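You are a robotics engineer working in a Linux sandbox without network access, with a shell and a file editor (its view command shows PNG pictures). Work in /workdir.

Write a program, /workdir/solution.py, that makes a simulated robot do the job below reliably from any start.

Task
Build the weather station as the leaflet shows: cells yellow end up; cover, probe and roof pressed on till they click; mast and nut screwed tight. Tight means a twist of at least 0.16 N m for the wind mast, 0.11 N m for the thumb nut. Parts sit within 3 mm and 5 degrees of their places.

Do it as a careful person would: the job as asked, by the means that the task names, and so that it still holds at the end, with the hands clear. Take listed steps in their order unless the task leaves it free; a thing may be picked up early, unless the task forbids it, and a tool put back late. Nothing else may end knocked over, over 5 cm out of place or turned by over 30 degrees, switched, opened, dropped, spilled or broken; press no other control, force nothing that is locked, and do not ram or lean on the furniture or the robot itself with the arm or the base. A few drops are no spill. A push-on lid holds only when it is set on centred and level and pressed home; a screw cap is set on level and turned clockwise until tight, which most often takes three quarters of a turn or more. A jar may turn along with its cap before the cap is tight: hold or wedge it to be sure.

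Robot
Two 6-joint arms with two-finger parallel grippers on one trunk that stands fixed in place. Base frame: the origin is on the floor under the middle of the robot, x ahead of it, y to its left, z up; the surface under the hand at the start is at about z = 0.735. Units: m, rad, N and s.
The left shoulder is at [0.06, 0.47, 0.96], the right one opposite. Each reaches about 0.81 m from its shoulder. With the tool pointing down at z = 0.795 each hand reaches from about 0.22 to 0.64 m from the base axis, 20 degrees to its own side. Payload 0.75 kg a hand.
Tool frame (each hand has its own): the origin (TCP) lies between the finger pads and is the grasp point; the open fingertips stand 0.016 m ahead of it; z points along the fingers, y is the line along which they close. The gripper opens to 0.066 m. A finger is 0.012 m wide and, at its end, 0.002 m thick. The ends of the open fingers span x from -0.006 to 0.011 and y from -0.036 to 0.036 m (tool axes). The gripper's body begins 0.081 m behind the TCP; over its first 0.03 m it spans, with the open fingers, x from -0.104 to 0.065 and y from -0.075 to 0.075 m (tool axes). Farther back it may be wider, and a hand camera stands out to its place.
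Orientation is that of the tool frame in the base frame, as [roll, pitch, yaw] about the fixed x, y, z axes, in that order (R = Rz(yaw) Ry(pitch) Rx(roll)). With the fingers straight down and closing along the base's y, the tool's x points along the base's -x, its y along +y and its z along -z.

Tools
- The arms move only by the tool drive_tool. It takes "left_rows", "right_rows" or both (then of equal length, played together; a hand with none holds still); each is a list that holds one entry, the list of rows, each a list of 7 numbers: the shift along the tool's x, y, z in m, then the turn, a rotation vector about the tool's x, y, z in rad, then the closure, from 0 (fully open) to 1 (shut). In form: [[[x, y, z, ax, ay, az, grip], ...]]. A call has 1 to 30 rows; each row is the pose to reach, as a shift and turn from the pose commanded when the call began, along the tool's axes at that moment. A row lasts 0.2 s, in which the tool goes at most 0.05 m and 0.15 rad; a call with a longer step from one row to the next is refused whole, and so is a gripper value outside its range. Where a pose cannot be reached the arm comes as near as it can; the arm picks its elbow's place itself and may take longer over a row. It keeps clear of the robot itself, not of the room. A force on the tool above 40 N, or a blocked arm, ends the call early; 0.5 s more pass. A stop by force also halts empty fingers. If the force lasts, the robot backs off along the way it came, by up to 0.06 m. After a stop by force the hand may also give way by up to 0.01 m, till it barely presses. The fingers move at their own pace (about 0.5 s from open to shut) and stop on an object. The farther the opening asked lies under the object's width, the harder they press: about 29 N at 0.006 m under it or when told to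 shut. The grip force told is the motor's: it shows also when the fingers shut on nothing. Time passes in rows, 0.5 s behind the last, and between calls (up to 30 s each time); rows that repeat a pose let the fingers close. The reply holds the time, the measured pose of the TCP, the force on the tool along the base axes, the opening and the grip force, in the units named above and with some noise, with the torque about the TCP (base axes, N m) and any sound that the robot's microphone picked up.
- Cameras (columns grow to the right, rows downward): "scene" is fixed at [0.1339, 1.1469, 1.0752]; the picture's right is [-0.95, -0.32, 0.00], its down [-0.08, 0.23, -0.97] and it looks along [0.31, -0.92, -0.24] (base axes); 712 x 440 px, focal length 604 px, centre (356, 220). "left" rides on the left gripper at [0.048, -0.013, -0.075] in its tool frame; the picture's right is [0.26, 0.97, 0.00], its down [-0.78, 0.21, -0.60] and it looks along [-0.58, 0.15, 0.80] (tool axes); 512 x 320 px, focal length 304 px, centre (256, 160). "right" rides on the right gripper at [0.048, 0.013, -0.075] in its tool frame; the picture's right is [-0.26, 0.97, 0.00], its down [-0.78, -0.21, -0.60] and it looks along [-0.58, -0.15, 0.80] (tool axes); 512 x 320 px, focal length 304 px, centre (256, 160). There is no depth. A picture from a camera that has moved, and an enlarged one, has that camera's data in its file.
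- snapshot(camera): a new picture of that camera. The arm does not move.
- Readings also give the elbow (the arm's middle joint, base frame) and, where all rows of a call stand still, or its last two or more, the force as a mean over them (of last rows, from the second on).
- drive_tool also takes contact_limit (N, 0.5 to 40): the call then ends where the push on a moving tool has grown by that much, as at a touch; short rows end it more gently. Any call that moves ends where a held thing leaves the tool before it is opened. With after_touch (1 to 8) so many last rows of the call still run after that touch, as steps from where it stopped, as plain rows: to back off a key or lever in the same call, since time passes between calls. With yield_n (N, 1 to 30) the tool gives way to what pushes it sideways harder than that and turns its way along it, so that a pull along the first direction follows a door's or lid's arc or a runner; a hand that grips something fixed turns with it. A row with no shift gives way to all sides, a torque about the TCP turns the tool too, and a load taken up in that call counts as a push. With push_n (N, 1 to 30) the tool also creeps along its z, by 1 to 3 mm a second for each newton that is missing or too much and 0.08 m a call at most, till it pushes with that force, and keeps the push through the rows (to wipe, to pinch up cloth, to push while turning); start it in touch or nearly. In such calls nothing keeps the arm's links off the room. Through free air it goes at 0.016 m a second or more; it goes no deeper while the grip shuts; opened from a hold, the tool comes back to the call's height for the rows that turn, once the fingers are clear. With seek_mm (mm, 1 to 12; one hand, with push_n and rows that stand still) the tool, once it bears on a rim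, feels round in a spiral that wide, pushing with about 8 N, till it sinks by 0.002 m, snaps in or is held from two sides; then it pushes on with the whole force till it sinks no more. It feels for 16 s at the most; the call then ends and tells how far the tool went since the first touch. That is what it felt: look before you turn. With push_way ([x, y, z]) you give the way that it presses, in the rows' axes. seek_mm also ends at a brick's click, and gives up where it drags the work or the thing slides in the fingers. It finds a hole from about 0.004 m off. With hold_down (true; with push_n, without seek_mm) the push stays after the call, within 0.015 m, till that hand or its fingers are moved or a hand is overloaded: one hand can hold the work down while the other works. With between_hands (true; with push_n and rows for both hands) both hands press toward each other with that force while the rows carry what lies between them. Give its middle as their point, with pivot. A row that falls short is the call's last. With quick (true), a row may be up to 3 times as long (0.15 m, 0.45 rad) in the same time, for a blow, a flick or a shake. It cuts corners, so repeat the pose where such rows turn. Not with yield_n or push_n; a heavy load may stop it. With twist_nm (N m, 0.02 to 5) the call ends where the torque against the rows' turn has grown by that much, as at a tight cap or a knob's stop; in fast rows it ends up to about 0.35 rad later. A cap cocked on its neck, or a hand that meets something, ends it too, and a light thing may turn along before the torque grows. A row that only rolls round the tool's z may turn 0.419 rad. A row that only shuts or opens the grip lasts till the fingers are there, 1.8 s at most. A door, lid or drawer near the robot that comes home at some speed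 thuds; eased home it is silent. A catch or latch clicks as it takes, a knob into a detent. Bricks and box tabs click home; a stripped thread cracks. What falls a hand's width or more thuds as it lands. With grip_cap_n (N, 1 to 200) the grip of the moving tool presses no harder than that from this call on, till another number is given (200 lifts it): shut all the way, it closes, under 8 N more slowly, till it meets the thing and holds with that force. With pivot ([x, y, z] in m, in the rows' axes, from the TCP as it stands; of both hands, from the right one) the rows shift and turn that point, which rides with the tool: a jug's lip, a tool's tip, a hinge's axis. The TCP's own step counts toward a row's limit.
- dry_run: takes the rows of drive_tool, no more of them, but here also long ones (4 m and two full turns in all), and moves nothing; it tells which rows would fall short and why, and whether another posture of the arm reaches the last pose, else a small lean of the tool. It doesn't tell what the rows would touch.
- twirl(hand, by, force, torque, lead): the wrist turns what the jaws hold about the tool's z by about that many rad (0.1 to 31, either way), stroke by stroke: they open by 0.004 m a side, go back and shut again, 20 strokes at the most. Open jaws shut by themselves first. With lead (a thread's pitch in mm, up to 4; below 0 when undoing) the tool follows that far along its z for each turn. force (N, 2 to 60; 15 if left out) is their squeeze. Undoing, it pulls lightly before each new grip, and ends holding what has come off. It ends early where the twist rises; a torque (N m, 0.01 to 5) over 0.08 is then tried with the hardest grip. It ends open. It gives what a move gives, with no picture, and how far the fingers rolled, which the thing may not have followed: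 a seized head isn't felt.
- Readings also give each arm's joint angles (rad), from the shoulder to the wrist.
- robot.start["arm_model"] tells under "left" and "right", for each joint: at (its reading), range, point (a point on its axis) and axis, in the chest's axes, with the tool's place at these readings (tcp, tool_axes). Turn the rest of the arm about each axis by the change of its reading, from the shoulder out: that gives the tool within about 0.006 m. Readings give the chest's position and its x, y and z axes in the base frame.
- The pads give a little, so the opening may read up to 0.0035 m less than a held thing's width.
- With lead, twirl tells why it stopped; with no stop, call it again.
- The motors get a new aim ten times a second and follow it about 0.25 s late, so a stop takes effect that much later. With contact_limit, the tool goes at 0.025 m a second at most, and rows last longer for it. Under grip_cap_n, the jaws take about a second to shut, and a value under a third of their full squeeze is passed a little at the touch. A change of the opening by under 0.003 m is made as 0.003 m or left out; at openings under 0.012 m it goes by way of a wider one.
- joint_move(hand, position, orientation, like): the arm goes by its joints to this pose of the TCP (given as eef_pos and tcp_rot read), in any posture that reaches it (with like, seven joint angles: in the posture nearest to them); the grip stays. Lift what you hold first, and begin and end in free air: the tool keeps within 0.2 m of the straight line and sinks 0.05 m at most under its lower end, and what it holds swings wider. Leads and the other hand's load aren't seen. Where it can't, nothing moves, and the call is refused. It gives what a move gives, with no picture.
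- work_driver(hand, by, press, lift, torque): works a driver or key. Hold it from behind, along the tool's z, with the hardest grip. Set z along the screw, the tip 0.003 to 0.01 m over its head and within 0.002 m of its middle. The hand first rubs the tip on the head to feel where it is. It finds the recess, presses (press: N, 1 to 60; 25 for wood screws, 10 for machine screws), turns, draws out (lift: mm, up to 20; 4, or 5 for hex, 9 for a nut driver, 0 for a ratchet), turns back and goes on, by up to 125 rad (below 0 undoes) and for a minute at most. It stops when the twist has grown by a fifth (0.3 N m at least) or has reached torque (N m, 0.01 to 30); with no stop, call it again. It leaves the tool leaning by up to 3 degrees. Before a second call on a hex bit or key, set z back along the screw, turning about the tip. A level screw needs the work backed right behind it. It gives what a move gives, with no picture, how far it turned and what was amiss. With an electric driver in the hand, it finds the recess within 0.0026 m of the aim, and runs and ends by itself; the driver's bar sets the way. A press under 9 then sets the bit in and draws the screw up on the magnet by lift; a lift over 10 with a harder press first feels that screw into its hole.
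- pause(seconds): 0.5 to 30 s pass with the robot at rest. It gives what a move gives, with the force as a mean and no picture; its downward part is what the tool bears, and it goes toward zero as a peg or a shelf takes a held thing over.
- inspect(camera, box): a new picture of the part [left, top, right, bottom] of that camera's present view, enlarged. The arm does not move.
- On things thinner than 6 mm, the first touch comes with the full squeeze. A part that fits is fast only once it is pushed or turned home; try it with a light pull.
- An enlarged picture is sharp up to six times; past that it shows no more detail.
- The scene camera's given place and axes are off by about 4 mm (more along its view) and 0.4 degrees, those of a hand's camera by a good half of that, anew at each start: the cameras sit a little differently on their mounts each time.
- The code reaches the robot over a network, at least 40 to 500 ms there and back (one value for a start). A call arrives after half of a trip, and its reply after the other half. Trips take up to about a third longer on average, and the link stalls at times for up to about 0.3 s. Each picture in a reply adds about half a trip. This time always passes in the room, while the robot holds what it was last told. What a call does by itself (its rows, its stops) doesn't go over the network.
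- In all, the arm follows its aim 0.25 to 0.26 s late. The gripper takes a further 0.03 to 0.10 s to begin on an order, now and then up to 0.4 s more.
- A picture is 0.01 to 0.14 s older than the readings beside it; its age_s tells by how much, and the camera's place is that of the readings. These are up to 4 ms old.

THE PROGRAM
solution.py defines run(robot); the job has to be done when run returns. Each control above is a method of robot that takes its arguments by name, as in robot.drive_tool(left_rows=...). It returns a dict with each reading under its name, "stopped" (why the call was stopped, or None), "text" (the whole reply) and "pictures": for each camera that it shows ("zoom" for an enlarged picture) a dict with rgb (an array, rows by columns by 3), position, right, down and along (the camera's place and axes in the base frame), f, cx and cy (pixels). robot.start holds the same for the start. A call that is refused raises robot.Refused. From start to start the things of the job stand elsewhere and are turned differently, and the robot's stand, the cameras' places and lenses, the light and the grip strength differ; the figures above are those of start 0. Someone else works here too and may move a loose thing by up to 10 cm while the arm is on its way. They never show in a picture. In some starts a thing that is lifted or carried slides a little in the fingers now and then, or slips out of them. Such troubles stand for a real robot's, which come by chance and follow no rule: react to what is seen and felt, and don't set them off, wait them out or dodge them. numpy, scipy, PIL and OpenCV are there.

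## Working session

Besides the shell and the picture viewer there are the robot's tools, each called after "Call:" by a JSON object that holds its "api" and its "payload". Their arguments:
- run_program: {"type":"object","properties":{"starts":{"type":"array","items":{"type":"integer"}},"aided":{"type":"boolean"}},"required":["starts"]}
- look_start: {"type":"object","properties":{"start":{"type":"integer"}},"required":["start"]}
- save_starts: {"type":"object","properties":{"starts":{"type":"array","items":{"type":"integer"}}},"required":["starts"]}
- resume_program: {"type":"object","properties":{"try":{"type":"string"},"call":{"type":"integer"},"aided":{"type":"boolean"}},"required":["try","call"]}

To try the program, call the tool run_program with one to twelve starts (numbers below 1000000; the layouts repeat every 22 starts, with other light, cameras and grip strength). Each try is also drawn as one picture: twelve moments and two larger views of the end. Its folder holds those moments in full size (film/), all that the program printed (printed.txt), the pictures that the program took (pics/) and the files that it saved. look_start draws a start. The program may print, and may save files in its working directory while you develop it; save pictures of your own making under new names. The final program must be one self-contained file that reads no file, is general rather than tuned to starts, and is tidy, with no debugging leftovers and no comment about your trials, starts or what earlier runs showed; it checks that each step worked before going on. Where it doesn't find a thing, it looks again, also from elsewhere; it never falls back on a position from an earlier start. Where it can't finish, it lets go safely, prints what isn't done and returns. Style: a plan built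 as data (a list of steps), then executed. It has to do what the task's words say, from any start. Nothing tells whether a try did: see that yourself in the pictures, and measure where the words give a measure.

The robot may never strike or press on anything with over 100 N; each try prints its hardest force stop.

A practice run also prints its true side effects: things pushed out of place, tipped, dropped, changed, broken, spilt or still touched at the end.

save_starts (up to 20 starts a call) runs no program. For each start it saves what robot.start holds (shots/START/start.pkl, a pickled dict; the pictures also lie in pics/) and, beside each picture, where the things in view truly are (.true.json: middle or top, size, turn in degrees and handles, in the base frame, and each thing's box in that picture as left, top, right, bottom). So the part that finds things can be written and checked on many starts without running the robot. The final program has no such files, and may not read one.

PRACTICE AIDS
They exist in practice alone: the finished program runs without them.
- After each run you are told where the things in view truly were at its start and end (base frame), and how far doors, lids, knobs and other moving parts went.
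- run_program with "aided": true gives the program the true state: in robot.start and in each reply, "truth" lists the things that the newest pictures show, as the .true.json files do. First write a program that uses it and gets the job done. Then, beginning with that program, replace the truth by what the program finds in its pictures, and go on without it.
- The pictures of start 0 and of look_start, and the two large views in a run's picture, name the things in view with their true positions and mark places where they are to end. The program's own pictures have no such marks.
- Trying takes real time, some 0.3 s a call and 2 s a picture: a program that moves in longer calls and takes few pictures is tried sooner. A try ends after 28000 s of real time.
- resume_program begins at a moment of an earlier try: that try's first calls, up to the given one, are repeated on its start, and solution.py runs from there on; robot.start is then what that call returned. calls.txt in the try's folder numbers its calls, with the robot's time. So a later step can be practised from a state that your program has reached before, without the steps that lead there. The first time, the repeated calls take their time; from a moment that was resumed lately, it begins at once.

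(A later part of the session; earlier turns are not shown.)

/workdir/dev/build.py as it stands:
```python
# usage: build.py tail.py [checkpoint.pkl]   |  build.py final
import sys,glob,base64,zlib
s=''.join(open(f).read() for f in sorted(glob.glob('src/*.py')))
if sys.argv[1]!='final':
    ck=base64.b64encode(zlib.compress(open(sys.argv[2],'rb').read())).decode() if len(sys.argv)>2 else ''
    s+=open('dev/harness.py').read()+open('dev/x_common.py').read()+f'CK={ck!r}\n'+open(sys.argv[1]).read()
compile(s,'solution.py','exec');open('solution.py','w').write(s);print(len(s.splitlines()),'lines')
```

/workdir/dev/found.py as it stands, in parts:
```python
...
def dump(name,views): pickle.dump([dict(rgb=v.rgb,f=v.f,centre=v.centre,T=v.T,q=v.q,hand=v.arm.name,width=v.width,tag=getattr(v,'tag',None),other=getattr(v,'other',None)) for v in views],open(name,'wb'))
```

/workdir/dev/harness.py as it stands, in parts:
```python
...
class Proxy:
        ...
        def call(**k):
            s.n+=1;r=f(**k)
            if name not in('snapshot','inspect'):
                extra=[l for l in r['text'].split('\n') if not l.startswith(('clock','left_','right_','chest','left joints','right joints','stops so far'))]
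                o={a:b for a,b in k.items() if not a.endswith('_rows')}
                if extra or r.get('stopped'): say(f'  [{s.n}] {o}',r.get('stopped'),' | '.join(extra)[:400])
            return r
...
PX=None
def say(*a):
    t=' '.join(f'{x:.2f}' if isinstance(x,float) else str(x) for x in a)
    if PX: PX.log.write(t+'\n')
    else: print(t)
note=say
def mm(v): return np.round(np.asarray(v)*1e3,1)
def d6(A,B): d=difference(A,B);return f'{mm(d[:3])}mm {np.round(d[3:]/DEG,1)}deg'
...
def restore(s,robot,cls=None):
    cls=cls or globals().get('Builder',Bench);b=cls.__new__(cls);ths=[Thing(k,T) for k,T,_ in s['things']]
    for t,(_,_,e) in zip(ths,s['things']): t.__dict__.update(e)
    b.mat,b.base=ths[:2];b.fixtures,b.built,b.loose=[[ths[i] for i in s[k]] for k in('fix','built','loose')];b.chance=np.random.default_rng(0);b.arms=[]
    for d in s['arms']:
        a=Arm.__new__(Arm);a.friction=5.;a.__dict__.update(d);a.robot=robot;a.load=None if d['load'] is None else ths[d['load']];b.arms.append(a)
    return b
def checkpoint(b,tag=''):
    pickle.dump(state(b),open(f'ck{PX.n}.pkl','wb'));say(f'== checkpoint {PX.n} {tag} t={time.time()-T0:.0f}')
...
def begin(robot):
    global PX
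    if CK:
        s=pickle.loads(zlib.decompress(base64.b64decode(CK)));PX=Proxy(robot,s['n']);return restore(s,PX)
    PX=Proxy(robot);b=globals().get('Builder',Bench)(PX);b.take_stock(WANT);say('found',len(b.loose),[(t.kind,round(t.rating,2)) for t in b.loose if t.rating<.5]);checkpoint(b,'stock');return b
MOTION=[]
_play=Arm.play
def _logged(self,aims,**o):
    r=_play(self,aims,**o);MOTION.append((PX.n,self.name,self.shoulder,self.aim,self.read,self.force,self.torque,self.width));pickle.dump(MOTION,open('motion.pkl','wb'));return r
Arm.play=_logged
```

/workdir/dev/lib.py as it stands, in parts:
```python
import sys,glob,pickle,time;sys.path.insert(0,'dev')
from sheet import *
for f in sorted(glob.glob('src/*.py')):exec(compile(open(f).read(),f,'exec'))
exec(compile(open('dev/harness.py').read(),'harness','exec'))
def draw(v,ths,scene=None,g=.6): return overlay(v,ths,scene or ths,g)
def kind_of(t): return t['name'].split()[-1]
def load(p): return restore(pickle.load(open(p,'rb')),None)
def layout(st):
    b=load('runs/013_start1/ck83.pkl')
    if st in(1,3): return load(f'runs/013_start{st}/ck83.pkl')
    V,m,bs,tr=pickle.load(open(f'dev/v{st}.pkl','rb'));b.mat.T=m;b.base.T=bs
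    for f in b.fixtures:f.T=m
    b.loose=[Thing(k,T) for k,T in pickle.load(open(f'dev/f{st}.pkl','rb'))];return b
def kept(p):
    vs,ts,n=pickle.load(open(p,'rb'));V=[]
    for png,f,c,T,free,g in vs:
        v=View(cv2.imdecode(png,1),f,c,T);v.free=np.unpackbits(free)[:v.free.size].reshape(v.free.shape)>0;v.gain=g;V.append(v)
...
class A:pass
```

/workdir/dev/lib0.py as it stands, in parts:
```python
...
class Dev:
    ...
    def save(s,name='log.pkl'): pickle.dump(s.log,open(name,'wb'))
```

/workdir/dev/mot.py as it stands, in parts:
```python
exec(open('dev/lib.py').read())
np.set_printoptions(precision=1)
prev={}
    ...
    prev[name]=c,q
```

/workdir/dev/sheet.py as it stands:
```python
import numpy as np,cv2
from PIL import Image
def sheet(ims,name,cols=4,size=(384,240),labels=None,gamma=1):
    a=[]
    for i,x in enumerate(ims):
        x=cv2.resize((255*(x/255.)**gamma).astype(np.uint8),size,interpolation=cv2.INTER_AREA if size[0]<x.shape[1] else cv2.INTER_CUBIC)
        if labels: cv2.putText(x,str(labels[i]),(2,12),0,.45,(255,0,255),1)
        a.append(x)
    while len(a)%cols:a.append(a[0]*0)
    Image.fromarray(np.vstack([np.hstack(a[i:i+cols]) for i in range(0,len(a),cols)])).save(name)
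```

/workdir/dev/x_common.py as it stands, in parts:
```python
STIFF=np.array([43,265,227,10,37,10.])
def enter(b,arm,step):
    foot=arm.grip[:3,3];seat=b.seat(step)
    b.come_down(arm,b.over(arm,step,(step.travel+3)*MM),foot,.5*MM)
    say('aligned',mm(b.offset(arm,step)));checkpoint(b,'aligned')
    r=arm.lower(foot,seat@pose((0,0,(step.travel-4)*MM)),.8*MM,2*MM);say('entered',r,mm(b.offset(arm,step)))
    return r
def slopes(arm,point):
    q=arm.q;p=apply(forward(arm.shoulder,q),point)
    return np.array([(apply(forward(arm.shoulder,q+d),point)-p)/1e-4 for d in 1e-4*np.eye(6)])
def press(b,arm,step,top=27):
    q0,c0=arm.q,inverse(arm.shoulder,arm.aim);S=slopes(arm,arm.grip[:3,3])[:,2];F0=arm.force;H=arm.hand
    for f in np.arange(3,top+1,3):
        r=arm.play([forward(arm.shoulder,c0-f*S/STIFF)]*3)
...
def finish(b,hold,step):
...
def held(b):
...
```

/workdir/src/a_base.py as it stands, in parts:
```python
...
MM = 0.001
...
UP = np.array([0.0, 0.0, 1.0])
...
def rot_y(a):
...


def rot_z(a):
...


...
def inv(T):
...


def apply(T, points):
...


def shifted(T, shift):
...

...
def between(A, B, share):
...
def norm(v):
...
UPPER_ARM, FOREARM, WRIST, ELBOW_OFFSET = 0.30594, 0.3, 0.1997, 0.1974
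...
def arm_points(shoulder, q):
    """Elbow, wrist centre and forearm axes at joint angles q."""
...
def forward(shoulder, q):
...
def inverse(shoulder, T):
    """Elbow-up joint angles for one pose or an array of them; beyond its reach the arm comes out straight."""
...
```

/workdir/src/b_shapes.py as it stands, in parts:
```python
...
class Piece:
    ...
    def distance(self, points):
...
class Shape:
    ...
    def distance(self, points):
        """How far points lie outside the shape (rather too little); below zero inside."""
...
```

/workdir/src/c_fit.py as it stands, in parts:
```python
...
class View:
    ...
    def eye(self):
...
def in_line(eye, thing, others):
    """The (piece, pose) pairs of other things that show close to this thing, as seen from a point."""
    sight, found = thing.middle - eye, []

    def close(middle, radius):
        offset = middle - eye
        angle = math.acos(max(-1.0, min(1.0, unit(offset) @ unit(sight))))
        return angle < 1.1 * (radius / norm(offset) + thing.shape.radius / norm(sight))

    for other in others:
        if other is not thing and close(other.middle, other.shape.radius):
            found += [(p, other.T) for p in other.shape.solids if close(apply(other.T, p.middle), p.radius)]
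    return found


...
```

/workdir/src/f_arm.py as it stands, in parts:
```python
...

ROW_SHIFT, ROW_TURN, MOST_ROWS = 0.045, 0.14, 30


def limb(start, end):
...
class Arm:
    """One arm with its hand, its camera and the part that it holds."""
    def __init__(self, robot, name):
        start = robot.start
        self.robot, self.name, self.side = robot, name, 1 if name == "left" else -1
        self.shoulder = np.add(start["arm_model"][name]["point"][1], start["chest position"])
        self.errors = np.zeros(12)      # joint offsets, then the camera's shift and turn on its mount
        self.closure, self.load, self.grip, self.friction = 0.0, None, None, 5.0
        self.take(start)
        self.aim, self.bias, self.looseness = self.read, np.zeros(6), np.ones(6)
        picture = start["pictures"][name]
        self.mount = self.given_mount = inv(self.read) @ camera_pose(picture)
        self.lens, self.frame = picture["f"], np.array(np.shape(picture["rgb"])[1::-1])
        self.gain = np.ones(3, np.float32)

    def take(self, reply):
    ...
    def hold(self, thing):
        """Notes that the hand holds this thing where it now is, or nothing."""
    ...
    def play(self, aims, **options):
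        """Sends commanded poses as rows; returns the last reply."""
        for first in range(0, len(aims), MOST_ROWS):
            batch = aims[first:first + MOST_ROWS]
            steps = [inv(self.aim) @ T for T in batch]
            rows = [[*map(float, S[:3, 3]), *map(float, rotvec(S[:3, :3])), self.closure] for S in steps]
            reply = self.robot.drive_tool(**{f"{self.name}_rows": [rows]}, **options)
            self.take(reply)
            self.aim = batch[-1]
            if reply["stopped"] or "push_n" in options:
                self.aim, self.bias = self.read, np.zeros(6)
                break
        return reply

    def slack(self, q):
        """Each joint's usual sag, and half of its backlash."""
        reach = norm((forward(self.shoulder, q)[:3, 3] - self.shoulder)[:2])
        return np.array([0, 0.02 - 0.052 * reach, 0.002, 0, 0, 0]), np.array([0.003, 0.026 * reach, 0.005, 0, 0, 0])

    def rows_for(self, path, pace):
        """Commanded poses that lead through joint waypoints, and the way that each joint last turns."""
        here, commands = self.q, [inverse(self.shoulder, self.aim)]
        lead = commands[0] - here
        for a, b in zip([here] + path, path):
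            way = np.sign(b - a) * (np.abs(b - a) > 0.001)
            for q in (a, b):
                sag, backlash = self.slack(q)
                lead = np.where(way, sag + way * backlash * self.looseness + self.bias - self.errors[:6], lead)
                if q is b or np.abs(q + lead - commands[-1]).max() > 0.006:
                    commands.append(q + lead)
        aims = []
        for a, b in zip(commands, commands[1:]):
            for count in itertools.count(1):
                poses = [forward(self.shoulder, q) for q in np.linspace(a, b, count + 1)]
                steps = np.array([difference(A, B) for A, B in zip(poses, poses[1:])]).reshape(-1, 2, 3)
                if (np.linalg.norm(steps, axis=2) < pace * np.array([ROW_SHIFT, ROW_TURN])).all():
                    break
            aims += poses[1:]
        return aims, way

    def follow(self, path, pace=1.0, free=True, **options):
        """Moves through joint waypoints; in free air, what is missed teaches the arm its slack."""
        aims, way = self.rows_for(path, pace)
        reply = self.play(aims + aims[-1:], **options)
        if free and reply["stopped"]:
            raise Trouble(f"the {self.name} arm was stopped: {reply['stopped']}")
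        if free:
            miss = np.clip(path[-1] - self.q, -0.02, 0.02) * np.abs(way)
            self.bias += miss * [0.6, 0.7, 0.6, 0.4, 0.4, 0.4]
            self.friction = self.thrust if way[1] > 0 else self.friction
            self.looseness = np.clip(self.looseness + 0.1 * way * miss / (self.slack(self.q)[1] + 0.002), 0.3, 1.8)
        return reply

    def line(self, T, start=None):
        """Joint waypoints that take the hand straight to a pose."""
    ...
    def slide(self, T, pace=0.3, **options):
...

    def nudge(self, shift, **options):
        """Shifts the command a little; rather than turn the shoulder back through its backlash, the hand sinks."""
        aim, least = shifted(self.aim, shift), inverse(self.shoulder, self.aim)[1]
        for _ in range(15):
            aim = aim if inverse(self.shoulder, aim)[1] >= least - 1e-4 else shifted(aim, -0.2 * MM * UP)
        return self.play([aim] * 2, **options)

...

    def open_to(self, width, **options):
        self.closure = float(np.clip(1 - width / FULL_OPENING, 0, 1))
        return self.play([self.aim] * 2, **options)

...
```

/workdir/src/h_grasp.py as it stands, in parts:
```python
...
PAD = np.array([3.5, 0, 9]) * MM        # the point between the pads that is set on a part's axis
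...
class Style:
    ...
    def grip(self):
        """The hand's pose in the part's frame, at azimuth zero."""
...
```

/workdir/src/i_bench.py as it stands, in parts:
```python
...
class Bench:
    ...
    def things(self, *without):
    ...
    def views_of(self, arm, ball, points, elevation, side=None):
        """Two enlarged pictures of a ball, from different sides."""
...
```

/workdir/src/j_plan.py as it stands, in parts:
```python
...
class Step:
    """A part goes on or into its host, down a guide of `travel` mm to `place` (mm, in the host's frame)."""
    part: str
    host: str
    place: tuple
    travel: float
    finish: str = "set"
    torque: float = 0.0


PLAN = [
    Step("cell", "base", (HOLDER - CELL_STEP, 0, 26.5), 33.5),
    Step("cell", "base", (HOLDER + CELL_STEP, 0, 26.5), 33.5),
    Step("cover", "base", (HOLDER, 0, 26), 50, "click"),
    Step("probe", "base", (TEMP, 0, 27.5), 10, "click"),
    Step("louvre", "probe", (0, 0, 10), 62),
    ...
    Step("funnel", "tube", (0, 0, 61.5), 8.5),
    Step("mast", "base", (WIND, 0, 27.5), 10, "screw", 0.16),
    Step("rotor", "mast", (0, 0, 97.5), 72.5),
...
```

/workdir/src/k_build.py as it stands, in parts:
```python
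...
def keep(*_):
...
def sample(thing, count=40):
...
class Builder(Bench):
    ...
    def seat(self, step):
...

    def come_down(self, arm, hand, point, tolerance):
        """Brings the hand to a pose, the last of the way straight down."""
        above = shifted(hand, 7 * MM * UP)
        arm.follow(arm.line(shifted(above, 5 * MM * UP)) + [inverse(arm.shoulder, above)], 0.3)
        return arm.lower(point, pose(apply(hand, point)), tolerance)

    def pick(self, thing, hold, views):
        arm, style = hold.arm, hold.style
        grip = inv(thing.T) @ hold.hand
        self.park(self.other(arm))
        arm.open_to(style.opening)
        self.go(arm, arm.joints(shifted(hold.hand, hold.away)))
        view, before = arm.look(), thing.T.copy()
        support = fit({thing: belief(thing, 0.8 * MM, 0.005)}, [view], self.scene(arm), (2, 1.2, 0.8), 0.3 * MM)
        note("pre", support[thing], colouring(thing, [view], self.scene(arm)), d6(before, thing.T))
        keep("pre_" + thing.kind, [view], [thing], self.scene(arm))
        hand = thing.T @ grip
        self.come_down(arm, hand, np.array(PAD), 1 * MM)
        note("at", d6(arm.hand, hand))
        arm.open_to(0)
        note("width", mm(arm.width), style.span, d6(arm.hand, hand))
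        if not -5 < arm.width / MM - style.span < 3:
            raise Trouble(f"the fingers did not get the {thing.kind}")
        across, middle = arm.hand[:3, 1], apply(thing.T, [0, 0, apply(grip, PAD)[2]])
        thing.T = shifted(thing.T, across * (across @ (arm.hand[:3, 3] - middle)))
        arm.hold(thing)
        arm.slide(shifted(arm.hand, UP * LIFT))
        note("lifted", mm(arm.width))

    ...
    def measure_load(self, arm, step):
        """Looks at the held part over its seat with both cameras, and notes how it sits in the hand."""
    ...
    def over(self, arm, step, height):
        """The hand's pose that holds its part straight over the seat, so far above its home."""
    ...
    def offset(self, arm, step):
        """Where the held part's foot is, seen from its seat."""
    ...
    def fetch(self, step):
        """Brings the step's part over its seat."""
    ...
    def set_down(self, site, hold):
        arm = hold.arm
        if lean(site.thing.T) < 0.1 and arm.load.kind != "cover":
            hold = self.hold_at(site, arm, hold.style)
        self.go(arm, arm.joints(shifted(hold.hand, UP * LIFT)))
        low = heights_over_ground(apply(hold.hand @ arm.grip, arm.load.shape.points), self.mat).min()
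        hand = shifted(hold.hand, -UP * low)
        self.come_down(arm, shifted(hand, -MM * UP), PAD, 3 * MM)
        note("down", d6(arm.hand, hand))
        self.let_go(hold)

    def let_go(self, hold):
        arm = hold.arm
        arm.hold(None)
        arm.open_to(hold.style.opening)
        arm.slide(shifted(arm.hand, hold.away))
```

```bash
cd /workdir
python3 - <<'E'
s=open('src/f_arm.py').read()
a=s.index('    def nudge(');b=s.index('    def open_to(')
s=s[:a]+'''    def rebase(self):
        """Commands an absolute pose, so that the rows that follow start from a known aim."""
        self.aim = forward(self.shoulder, inverse(self.shoulder, self.read) + self.slack(self.q)[0])
        self.take(self.robot.joint_move(
            hand=self.name, position=self.aim[:3, 3].tolist(), like=np.insert(self.q, 2, 0).tolist(),
            orientation=Rotation.from_matrix(self.aim[:3, :3]).as_euler("xyz").tolist()))
        self.bias = np.zeros(6)

    def swoop(self, T, point):
        """Comes down on a pose with each joint turning one way; returns how far a point of the hand is off."""
        end, above = (inverse(self.shoulder, shifted(T, up * UP)) for up in (0, SWOOP))
        start = end + np.where(above > end, 1, -1) * np.maximum(np.abs(above - end), LEAST_TURN)
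        self.follow(self.line(shifted(T, SWOOP * UP))[:-1] + [start, end], 0.15)
        return apply(self.hand, point) - apply(T, point)

    def settle(self, T, point, tolerance, tries=6):
        """Comes down on a pose, first with room to spare, until a point of the hand is within a tolerance (x, y, z)."""
        miss = self.swoop(shifted(T, 6 * MM * UP), point)
        note("    swoop", mm(miss), mm(self.bias))
        for _ in range(tries):
            miss = self.swoop(T, point)
            note("    swoop", mm(miss), mm(self.bias))
            if norm(miss / tolerance) < 1:
                break
        return miss

    @property
    def thrust(self):
        """The push that the shoulder's motor exerts downward, with its friction."""
        lever = arm_points(self.shoulder, self.q)[1] - self.shoulder
        return np.cross(lever, self.force) @ np.cross(lever, UP) / (lever[:2] @ lever[:2])

    def lower(self, depth, stride, force=4.0):
        """Goes on straight down; returns False where that takes more than this force."""
        floor, free = self.hand[2, 3] - depth, self.thrust
        for _ in range(5 + int(depth / stride)):
            height = self.hand[2, 3]
            if height < floor + 0.5 * MM:
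                return True
            drop = np.clip(height - floor, MM, stride)
            self.play([shifted(self.aim, -drop * share * UP) for share in (0.5, 1, 1)])
            note("    low", mm(self.hand[:3, 3] - [0, 0, floor]), "push", self.thrust - free)
            if height - self.hand[2, 3] > 0.7 * drop:
                free += 0.5 * min(self.thrust - free, 1.0)
            elif self.thrust - free > force:
                break
        return False

'''+s[b:]
s=s.replace('''            self.friction = self.thrust if way[1] > 0 else self.friction
''','').replace("self.closure, self.load, self.grip, self.friction = 0.0, None, None, 5.0","self.closure, self.load, self.grip = 0.0, None, None")
s=s.replace('''ROW_SHIFT, ROW_TURN, MOST_ROWS = 0.045, 0.14, 30
''','''ROW_SHIFT, ROW_TURN, MOST_ROWS = 0.045, 0.14, 30
SWOOP, LEAST_TURN = 12 * MM, np.array([0.005, 0.012, 0.010, 0.008, 0.008, 0.008])
''')
s=s.replace('''            self.looseness = np.clip(self.looseness + 0.1 * way * miss / (self.slack(self.q)[1] + 0.002), 0.3, 1.8)
''','').replace(" * self.looseness","").replace("self.aim, self.bias, self.looseness = self.read, np.zeros(6), np.ones(6)","self.aim, self.bias = self.read, np.zeros(6)")
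open('src/f_arm.py','w').write(s)
s=open('src/k_build.py').read()
a=s.index('    def come_down(');b=s.index('    def pick(')
s=s[:a]+s[b:]
s=s.replace("self.come_down(arm, hand, np.array(PAD), 1 * MM)","arm.settle(hand, PAD, np.array([1.3, 1.3, 1.2]) * MM)")
s=s.replace("self.come_down(arm, shifted(hand, -MM * UP), PAD, 3 * MM)","arm.settle(shifted(hand, 5 * MM * UP), PAD, 3 * MM)\n        arm.lower(arm.hand[2, 3] - hand[2, 3] + 2 * MM, 2 * MM, 2)")
open('src/k_build.py','w').write(s)
s=open('src/c_fit.py').read()
s=s.replace("        if other is not thing and close(other.middle, other.shape.radius):","        if other is not thing and close(other.middle, other.shape.radius) and not carries_camera(other):")
s=s.replace('''    for other in others:
        if other is not thing and close''','''    def carries_camera(other):
        return other.kind == "hand" and other.shape.distance(apply(inv(other.T), eye)) < 12 * MM

    for other in others:
        if other is not thing and close''')
open('src/c_fit.py','w').write(s)
s=open('dev/x_common.py').read()
a=s.index('def enter');b=s.index('def slopes')
s=s[:a]+'''def enter(b,arm,step):
    foot=arm.grip[:3,3];seat=b.seat(step)
    for k in range(4):
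        arm.settle(b.over(arm,step,(step.travel+3)*MM),foot,np.array([.7,.7,2])*MM)
        say('aligned',mm(b.offset(arm,step)))
        r=arm.lower(b.offset(arm,step)[2]-(step.travel-3.5)*MM,3*MM,3);say('entered',r,mm(b.offset(arm,step)))
        if b.offset(arm,step)[2]<(step.travel-2)*MM: checkpoint(b,'entered');return True
def down(b,arm,step):
    h=b.offset(arm,step)[2]
    r=h<8*MM or arm.lower(h-6*MM,8*MM);say('down',r,mm(b.offset(arm,step)))
    r=r and arm.lower(b.offset(arm,step)[2]+3*MM,2*MM,3);say('down',r,mm(b.offset(arm,step)));checkpoint(b,'down')
'''+s[b:]
open('dev/x_common.py','w').write(s)
s=open('dev/harness.py').read()
s=s.replace("a.friction=5.;","")
s=s.replace("    r=_play(self,aims,**o);MOTION.append((PX.n,self.name,self.shoulder,self.aim,self.read,self.force,self.torque,self.width))","    A=[self.aim]+aims;r=_play(self,aims,**o);WAYS.append(np.array(A));pickle.dump(WAYS,open('ways.pkl','wb'));MOTION.append((PX.n,self.name,self.shoulder,self.aim,self.read,self.force,self.torque,self.width))").replace("MOTION=[]","MOTION=[];WAYS=[]")
open('dev/harness.py','w').write(s)
E
cat > dev/t_exp.py <<'E'
def run(robot):
    b=begin(robot);hold=held(b);arm=hold.arm
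    T=arm.hand;arm.slide(shifted(T,UP*.05))
    for a in b.arms:
        H=a.hand;say('before',d6(a.read,a.aim));a.rebase();say('rebase',d6(H,a.hand),d6(a.read,a.aim))
    arm.slide(T)
    for step in PLAN[3:5]:
        if step.part!='probe':hold=b.fetch(step);arm=hold.arm;checkpoint(b,'hover')
        b.measure_load(arm,step);say('offset',mm(b.offset(arm,step)));checkpoint(b,'measured')
        if not enter(b,arm,step):return
        down(b,arm,step)
        if step.finish=='click':press(b,arm,step)
        finish(b,hold,step)
E
python3 dev/build.py dev/t_exp.py runs/018_start3/ck297.pkl
```

```text
1940 lines
```

Call:
{"api": "resume_program", "payload": {"try": "018_start3", "call": 297}}

```text
start 3: the program ran to its end; ended at 891 s after 90 calls; force stops 0; side effects: none; picture: runs/020_start3/film.png
truly, at the start (base frame, m): penlight cell middle [0.518, 0.328, 0.769], turned -157.0 degrees; penlight cell middle [0.474, 0.366, 0.769], turned -62.0 degrees; shield louvre middle [0.447, 0.087, 0.75], turned -163.0 degrees; shield louvre middle [0.418, 0.461, 0.75], turned 91.0 degrees; shield louvre middle [0.601, 0.455, 0.75], turned 52.0 degrees; shield louvre middle [0.446, 0.201, 0.75], turned 16.0 degrees; rain tube middle [0.479, -0.199, 0.779], turned 137.0 degrees; rain funnel middle [0.494, -0.323, 0.76], turned -20.0 degrees; cup rotor middle [0.691, -0.322, 0.759], turned 17.0 degrees; spacer ring middle [0.588, -0.214, 0.748], turned 78.0 degrees; wind vane middle [0.645, -0.126, 0.764], turned -90.0 degrees; cell cover middle [0.692, 0.418, 0.758], turned -114.0 degrees; temperature probe middle [0.63, 0.265, 0.786], turned -90.0 degrees; shield roof middle [0.492, 0.474, 0.753], turned -70.0 degrees; wind mast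 middle [0.54, -0.175, 0.834], turned -90.0 degrees; thumb nut middle [0.509, -0.417, 0.743], turned -78.0 degrees
truly, at the end (base frame, m): shield louvre middle [0.448, 0.087, 0.75], turned -163.0 degrees; shield louvre middle [0.419, 0.461, 0.75], turned 91.0 degrees; shield louvre middle [0.602, 0.455, 0.75], turned 52.0 degrees; shield louvre middle [0.542, 0.16, 0.788], turned -123.0 degrees; rain tube middle [0.48, -0.199, 0.779], turned 137.0 degrees; rain funnel middle [0.495, -0.323, 0.76], turned -20.0 degrees; cup rotor middle [0.691, -0.323, 0.759], turned 17.0 degrees; spacer ring middle [0.589, -0.214, 0.748], turned 77.0 degrees; wind vane middle [0.646, -0.126, 0.764], turned -90.0 degrees; cell cover middle [0.541, 0.084, 0.799], turned 90.0 degrees; temperature probe middle [0.542, 0.16, 0.808], turned -62.0 degrees; shield roof middle [0.493, 0.474, 0.753], turned -70.0 degrees; wind mast middle [0.541, -0.175, 0.834], turned -90.0 degrees; thumb nut middle [0.509, -0.417, 0.743], turned -78.0 degrees; weather station base middle [0.541, 0.049, 0.774], turned -90.0 degrees; cork work board middle [0.541, 0.05, 0.747], turned -90.0 degrees
```

```bash
cd /workdir && cut -c1-220 runs/020_start3/log.txt
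```

```text
before [ 2.7 -1.  14.6]mm [-0.5 -1.1  0.1]deg
rebase [-0.4  0.  -0.2]mm [0.1 0.1 0. ]deg [ 0.4 -0.   4.9]mm [-0.3 -0.5 -0. ]deg
before [-0.5  2.  -9.3]mm [-0.6  0.5 -0.3]deg
rebase [-0.3 -0.1 -0.4]mm [-0.2 -0.1 -0.1]deg [-0.2 -0.1  9.5]mm [ 0.4 -0.6  0.1]deg
measure (0.819672131147541, 100) (0.7843137254901961, 40) in hand [ 0.4  0.3 -0.4]mm [-1.   0.1  0.5]deg base [ 0.3 -0.3 -0.2]mm [ 0.  0. -0.]deg host [ 0.3 -0.3 -0.2]mm [ 0.  0. -0.]deg
offset [-0.9 -8.5 21.9]
== checkpoint 308 measured t=98
    swoop [-2.5  2.  -5.6] [  0.5 -10.6 -11.6   2.6   0.4   0.2]
    swoop [-0.7  0.9 -0.3] [  0.4  -9.3 -14.2   2.4   0.6  -0.4]
    swoop [-0.  -0.3  0.3] [  1.4 -11.3  -9.9   1.6  -2.7   0.5]
aligned [ 0.3 -0.  13.3]
    low [540.2 158.9   4.8] push -0.02
    low [540.2 159.1   2.4] push 2.14
    low [540.  159.    1.5] push 3.68
entered False [-0. -0.  8.]
    swoop [ 0.1  1.  -0.3] [  0.3 -11.  -11.    2.   -2.4  -0.2]
    swoop [-0.4  0.2 -0.9] [  1.2 -12.9  -9.6   0.8  -4.    1.4]
aligned [-0.2 -0.4 12.1]
    low [539.5 159.3   3.1] push 1.45
    low [540.  158.7   2.4] push 1.67
    low [540.2 158.7   2.3] push 3.81
entered False [0.4 0.3 8.8]
    swoop [-0.2  0.5  1.8] [ -0.1  -7.6 -14.4   2.3  -1.8  -1.1]
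    swoop [-0.2  0.1 -0.7] [ -0.5 -10.5 -10.5   3.8  -4.7  -2.2]
aligned [-0.1 -0.2 12.3]
    low [540.3 159.    3.2] push 1.69
    low [540.7 158.7   2.7] push 2.61
    low [541.8 158.5   2.7] push 7.13
entered False [0.7 2.  9.2]
    swoop [0.2 0.4 0.1] [ -0.9  -9.1 -12.7   3.5  -3.1  -3.2]
    swoop [-0.7 -0.6  0.1] [  0.7  -8.3 -14.1   2.   -2.8  -0.1]
    swoop [ 0.4 -0.6 -1.1] [  0.9 -12.5  -9.3   2.6  -4.6  -1.6]
    swoop [-0.2  0.5  0.7] [  0.3  -8.6 -14.5   2.6  -1.5  -3. ]
aligned [-0.5 -0.2 13.7]
    low [540.  159.2   4.2] push -0.33
    low [540.5 159.1   2.7] push 0.60
    low [540.7 159.1   1.4] push 2.58
    low [541.  159.5   0.7] push 3.72
entered False [-0.2  1.5  7.2]
== checkpoint 332 entered t=284
down True [-0.2  1.5  7.2]
    low [541.1 159.4  10. ] push 0.10
    low [541.3 159.3   9.3] push 3.80
down False [0.1 1.9 6.3]
== checkpoint 334 down t=294
  press 3 [0.  1.8 4.5] dF [-7.6  -0.23  0.  ] M [ 0.06 -0.16 -0.12] dq [ 2.5  3.3 -1.  -6.8 -1.6  0.3] dc [ -0.    6.5   4.3 -11.4   3.8  -0.1]
  press 6 [0.1 1.4 3. ] dF [1.6  0.71 1.5 ] M [0.16 0.14 0.06] dq [ 2.4  5.5 -0.  -6.9 -3.1 -8.9] dc [ -0.   12.9   8.6 -22.9   7.6  -0.1]
  [337] {} None heard: snap
  press 9 [-0.1  0.5  0.7] dF [3.68 1.27 3.4 ] M [ 0.26 -0.19 -0.06] dq [  5.7  10.1  -2.5 -19.5  -0.9  -9.2] dc [ -0.   19.4  12.9 -34.3  11.3  -0.2]
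  eased [-0.2  0.6  0.8] dq [ 1.5  9.8 -1.  -6.7 -1.4 -5.9]
after (0.8, 76) [-1.5 -0.3  1.3]mm [  0.4   1.5 124.3]deg
== checkpoint 342 done t=319
examine louvre (0.8564814814814815, 185) 0.80 [-0.8 -2.6 -2.4]mm [0.  1.2 1.3]deg
hold left 28.00 Style(tilt=0.4886921905584123, roll=0, span=52, low=2, azimuth=None, along=None, endwise=False) 0.26 direct
pre (0.9894736842105263, 94) 0.91 [ 0.1 -0.1  2. ]mm [ 0.  0. -0.]deg
    swoop [-1.8 -0.4  0.4] [  0.6 -11.1 -14.    2.   -0.2  -3.1]
    swoop [-0.6 -0.8 -0.1] [  1.4 -11.2 -13.7   3.   -0.2  -2.9]
at [0.6 0.8 0.1]mm [ 0.1 -0.  -0. ]deg
width 50.10 52 [-1.2  1.6  0.3]mm [ 0.3  0.  -0. ]deg
lifted 50.10
== checkpoint 359 hover t=366
measure (0.8393574297188755, 209) (0.9512195121951219, 78) in hand [-0.1 -0.7 -1. ]mm [-0.3  1.4 -0. ]deg base [ 0.1 -0.2  0. ]mm [-0.1  0.  -0.1]deg host [0.3 0.3 0.1]mm [-0.6  0.7  0. ]deg
offset [-0.5  2.9 77.1]
== checkpoint 365 measured t=387
    swoop [-1.1 -0.3  0.1] [  0.9  -6.8 -17.1  -3.4   1.7   0.1]
    swoop [-0.1  0.1  0.8] [  0.1  -9.2 -11.6  -3.6  -3.5   0.8]
aligned [-0.1  0.2 65.8]
    low [541.1 163.    3.7] push 0.15
    low [540.9 163.1   0.8] push 0.06
    low [540.2 164.   -2. ] push -1.36
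entered True [ 0.3  1.1 56.5]
== checkpoint 370 entered t=398
    low [540.  163.6  43.9] push 0.79
    low [540.9 163.6  36.5] push 1.25
    low [540.1 163.8  27.6] push 0.21
    low [540.5 163.4  20.6] push -0.08
    low [539.8 163.3  13. ] push 0.75
    low [539.9 162.9   4.9] push 0.27
    low [539.3 162.8  -0.5] push -0.35
down True [-0.3  0.6  5.5]
    low [539.2 162.5   6.5] push 1.29
    low [539.2 162.5   5.2] push -0.13
    low [539.4 162.4   2.8] push -0.44
    low [539.6 162.2   2.5] push 1.74
    low [539.7 162.2   2.5] push 2.99
    low [539.9 162.    2.8] push 6.58
down False [-0.1 -0.6 -0.2]
== checkpoint 383 down t=458
after (0.9888268156424581, 177) [ 0.5 -0.2 -0.1]mm [  -0.8   -0.9 -175.2]deg
== checkpoint 387 done t=463
```

```bash
cd /workdir && cat > dev/e2.py <<'E'
exec(open('dev/lib.py').read())
def axes(sh,q):
    el,wr,R=arm_points(sh,q);A=rot_z(q[0]);R4=R@rot_z(q[3]);R5=R4@rot_y(q[4])
    return [(sh,UP),(sh,A[:,1]),(el,A[:,1]),(wr,R[:,2]),(wr,R4[:,1]),(wr,R5[:,2])]
rows=[]
for r in sys.argv[1:]:
  for n,name,sh,aim,read,F,M,w in pickle.load(open(glob.glob(f'runs/{r}*/motion.pkl')[0],'rb')):
    q=inverse(sh,read);c=inverse(sh,aim);ax=axes(sh,q)
    rows.append(np.r_[n,(c-q)*1e3,[a@np.cross(ax[3][0]-p,F) for p,a in ax[:3]],[a@M for p,a in ax[3:]]])
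rows=np.array(rows)[1:]
im=Image.new('RGB',(1500,300),'white');d=ImageDraw.Draw(im)
for j in range(6):
    x,y=rows[:,1+j]*1e-3,rows[:,7+j];k=np.polyfit(x,y,1);print(j+1,k,np.std(y-np.polyval(k,x)),np.std(y))
    for a,b in zip(x,y): u,v=j*250+125+a*3500,150-b/np.abs(y).max()*140;d.ellipse([u-2,v-2,u+2,v+2],fill='blue')
    d.line([j*250+125,0,j*250+125,300],fill='grey');d.text((j*250+4,4),f'{np.abs(y).max():.2f}',fill='red')
d.line([0,150,1500,150],fill='grey');im.save('pics/a.png')
E
python3 dev/e2.py 020
```

```text
Traceback (most recent call last):
  File "/workdir/dev/e2.py", line 11, in <module>
    im=Image.new('RGB',(1500,300),'white');d=ImageDraw.Draw(im)
                                             ^^^^^^^^^
NameError: name 'ImageDraw' is not defined
```

View /workdir/pics/a.png

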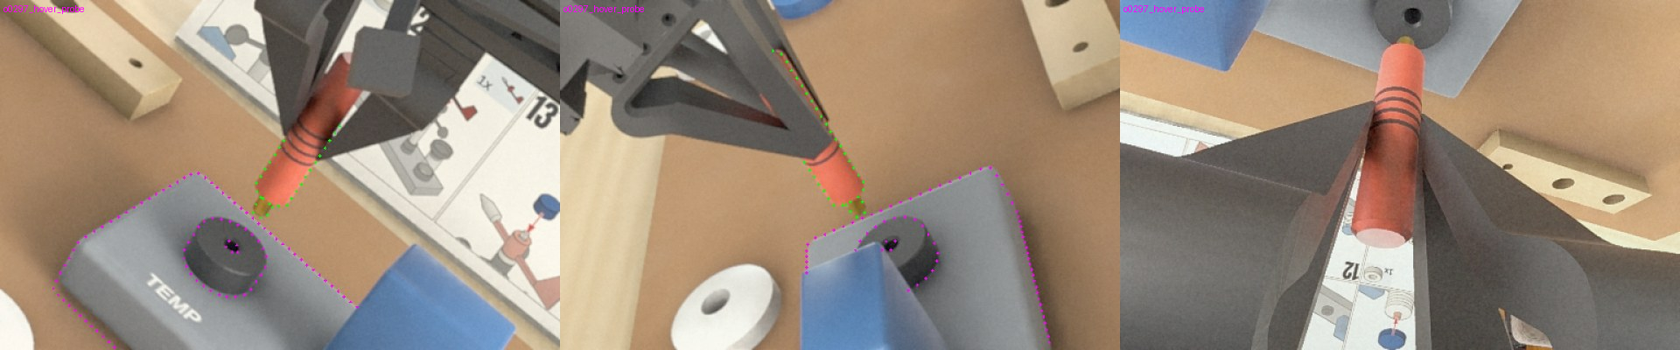

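```bash
cd /workdir && sed -i '1s/$/\nfrom PIL import ImageDraw/' dev/lib.py && python3 dev/e2.py 020 && python3 dev/mot.py 020 333 338
```

```text
1 [-32.01  -0.01] 0.29638657309334776 0.30316681450706856
2 [-206.1    -3.11] 0.958837495243383 2.276280763427642
3 [-108.11   -1.81] 0.8754978001930794 1.0828121513348237
4 [-17.41  -0.03] 0.09265195052491837 0.1340111945695393
5 [-26.37   0.2 ] 0.19761079369046772 0.24348648260392713
6 [ 4.56 -0.01] 0.06224179961815569 0.06474162684427669
333 l dc    0.0    3.1    1.4    0.9   -4.4 | dq   -0.7    0.2    0.8    2.8   -1.9 | lead    2.8    6.1   -8.4   -1.5    0.2 | tau   -0.4   -4.2   -2.6
334 l dc    0.0    3.1    1.4    0.9   -4.4 | dq    0.3    1.4   -0.0   -0.6   -2.2 | lead    2.4    7.8   -7.0    0.1   -2.0 | tau   -0.2   -6.1   -2.7
335 l dc    0.0    6.5    4.3  -11.4    3.8 | dq    2.5    3.3   -1.0   -6.8   -1.6 | lead   -0.1   11.0   -1.7   -4.6    3.3 | tau   -0.2   -6.5   -1.7
336 l dc   -0.0    6.5    4.3  -11.4    3.8 | dq   -0.1    2.2    1.0   -0.1   -1.6 | lead   -0.0   15.2    1.6  -15.9    8.7 | tau    0.1   -6.8   -3.3
337 l dc    0.0    6.5    4.3  -11.4    3.8 | dq    3.3    4.6   -2.5  -12.6    2.2 | lead   -3.3   17.1    8.4  -14.8   10.2 | tau    0.4   -7.7   -4.1
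338 l dc   -0.0  -19.4  -12.9   34.3  -11.3 | dq   -4.2   -0.3    1.5   12.8   -0.5 | lead    0.9   -1.9   -6.0    6.8   -0.6 | tau   -0.4   -1.9   -0.0
```

```bash
cd /workdir
python3 - <<'E'
s=open('src/f_arm.py').read()
a=s.index('    def lower(');b=s.index('    def open_to(')
s=s[:a]+'''    def descent(self, point, floor):
        """Goes on straight down step by step, the shorter the nearer a point of the hand is to the floor's height.

        What resists is met with a growing push on that point.  Yields each step's reply, the push, and the headway.
        """
        height = lambda q: apply(forward(self.shoulder, q), point)[2]
        top, lead, free = self.hand, inverse(self.shoulder, self.aim) - self.q, self.thrust
        start, force = height(self.q), 0.0
        while True:
            before = height(self.q)
            stride = np.clip(min(start - before - 3 * MM, before - floor - 3 * MM), 2 * MM, 2 * MM if force else 7 * MM)
            q = inverse(self.shoulder, shifted(top, (before - stride - start) * UP))
            levers = np.array([height(q) - height(q + d) for d in 1e-4 * np.eye(6)]) / 1e-4
            aim = forward(self.shoulder, q + lead + force * levers / STIFFNESS)
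            reply = self.play([between(self.aim, aim, 0.5), aim, aim, aim])
            push, headway = self.thrust - free, before - height(self.q)
            note("    low", mm(apply(self.hand, point) - apply(top, point))[:2], mm(height(self.q) - floor), "f", force, "push", push, "F", self.force @ rot_z(q[0]))
            free += 0.3 * min(push, 1.0) * (headway > MM and not force)
            force = (push > 2) * (push + 2.5 * (headway < 0.5 * MM))
            yield reply, push, headway

    def ease(self):
        """Takes all push out of the arm."""
        aim = forward(self.shoulder, self.q + self.slack(self.q)[0] + self.bias - self.errors[:6])
        self.play([between(self.aim, aim, share) for share in (0.3, 0.6, 1, 1)])

'''+s[b:]
s=s.replace("SWOOP, LEAST_TURN =","STIFFNESS = np.array([45, 240, 200, 22, 37, 15])    # of the joints, in N m per rad\nSWOOP, LEAST_TURN =")
s=s.replace("np.array([0, 0.02 - 0.052 * reach, 0.002, 0, 0, 0])","np.array([0, 0.01 - 0.052 * reach, -0.010, 0, 0, 0])")
open('src/f_arm.py','w').write(s)
s=open('src/k_build.py').read()
s=s.replace('''        arm.lower(arm.hand[2, 3] - hand[2, 3] + 2 * MM, 2 * MM, 2)
''','''        for _, push, _ in itertools.islice(arm.descent(PAD, apply(hand, PAD)[2]), 10):
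            if push > 2 or arm.hand[2, 3] < hand[2, 3] - 2 * MM:
                break
''')
s=s.replace('''    def let_go(''','''    def lower(self, arm, step):
        """Lines the held part up and lowers it; tells whether it got home."""
        foot = arm.grip[:3, 3]
        arm.settle(self.over(arm, step, (step.travel + 3) * MM), foot, np.array([0.7, 0.7, 2]) * MM)
        note("aligned", mm(self.offset(arm, step)))
        home = False
        for reply, push, _ in itertools.islice(arm.descent(foot, self.seat(step)[2, 3]), 60):
            height = self.offset(arm, step)[2]
            if step.finish == "click":
                home = "snap" in reply["text"] or "click" in reply["text"]
            else:
                home = height < 1.5 * MM and push > 3
            inside = height < (step.travel - 0.7) * MM
            if home or reply["stopped"] or push > (step.force if inside else min(step.force, 11)) or height < -3.5 * MM:
                break
        note("lowered", home, mm(self.offset(arm, step)))
        arm.ease()
        return home

    def let_go(''')
open('src/k_build.py','w').write(s)
s=open('src/j_plan.py').read()
s=s.replace('''    finish: str = "set"
''','''    finish: str = "set"
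    force: float = 9.0
''').replace('"click")','"click", 29)').replace('"screw", ','"screw", 4, ').replace('33.5)','33.5, "set", 25)')
open('src/j_plan.py','w').write(s)
E
cat > dev/t_exp.py <<'E'
def run(robot):
    b=begin(robot)
    for a in b.arms:a.bias[1]+=.01;a.bias[2]+=.012
    b.arms[1].bias[:]=0
    for step in PLAN[5:12]:
        hold=b.fetch(step);arm=hold.arm;checkpoint(b,'hover '+step.part)
        if step.part=='mast':
            w=b.other(arm);p=arm.load.T[:3,3]
            v=b.views_of(w,(p,.03),sample(arm.load),0);keep('under',v,[arm.load,b.base],b.things());checkpoint(b,'under');return
        b.measure_load(arm,step);say('offset',mm(b.offset(arm,step)));checkpoint(b,'measured')
        if not b.lower(arm,step): say('NOT HOME');checkpoint(b,'stuck')
        finish(b,hold,step)
E
python3 dev/build.py dev/t_exp.py runs/020_start3/ck387.pkl
```

```text
1972 lines
```

Call:
{"api": "resume_program", "payload": {"try": "020_start3", "call": 387}}

```text
start 3: the program ran to its end; ended at 1653 s after 284 calls; force stops 0; side effects: station mast is still touched; picture: runs/021_start3/film.png
truly, at the start (base frame, m): penlight cell middle [0.518, 0.328, 0.769], turned -157.0 degrees; penlight cell middle [0.474, 0.366, 0.769], turned -62.0 degrees; shield louvre middle [0.447, 0.087, 0.75], turned -163.0 degrees; shield louvre middle [0.418, 0.461, 0.75], turned 91.0 degrees; shield louvre middle [0.601, 0.455, 0.75], turned 52.0 degrees; shield louvre middle [0.446, 0.201, 0.75], turned 16.0 degrees; rain tube middle [0.479, -0.199, 0.779], turned 137.0 degrees; rain funnel middle [0.494, -0.323, 0.76], turned -20.0 degrees; cup rotor middle [0.691, -0.322, 0.759], turned 17.0 degrees; spacer ring middle [0.588, -0.214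, 0.748], turned 78.0 degrees; wind vane middle [0.645, -0.126, 0.764], turned -90.0 degrees; cell cover middle [0.692, 0.418, 0.758], turned -114.0 degrees; temperature probe middle [0.63, 0.265, 0.786], turned -90.0 degrees; shield roof middle [0.492, 0.474, 0.753], turned -70.0 degrees; wind mast middle [0.54, -0.175, 0.834], turned -90.0 degrees; thumb nut middle [0.509, -0.417, 0.743], turned -78.0 degrees
truly, at the end (base frame, m): shield louvre middle [0.543, 0.159, 0.801], turned -158.0 degrees; shield louvre middle [0.544, 0.16, 0.827], turned -85.0 degrees; shield louvre middle [0.544, 0.159, 0.814], turned 101.0 degrees; shield louvre middle [0.543, 0.159, 0.788], turned -123.0 degrees; rain tube middle [0.541, -0.061, 0.805], turned -139.0 degrees; rain funnel middle [0.541, -0.06, 0.845], turned 108.0 degrees; cup rotor middle [0.692, -0.323, 0.759], turned 17.0 degrees; spacer ring middle [0.589, -0.214, 0.748], turned 77.0 degrees; wind vane middle [0.646, -0.126, 0.764], turned -90.0 degrees; cell cover middle [0.541, 0.084, 0.799], turned 90.0 degrees; shield roof middle [0.544, 0.159, 0.845], turned 135.0 degrees; wind mast middle [0.54, 0.012, 0.88], turned -104.0 degrees; thumb nut middle [0.509, -0.417, 0.743], turned -78.0 degrees; weather station base middle [0.542, 0.049, 0.774], turned -90.0 degrees; cork work board middle [0.541, 0.05, 0.747], turned -90.0 degrees; weather station leaflet middle [0.816, 0.079, 0.868], turned -88.0 degrees
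```

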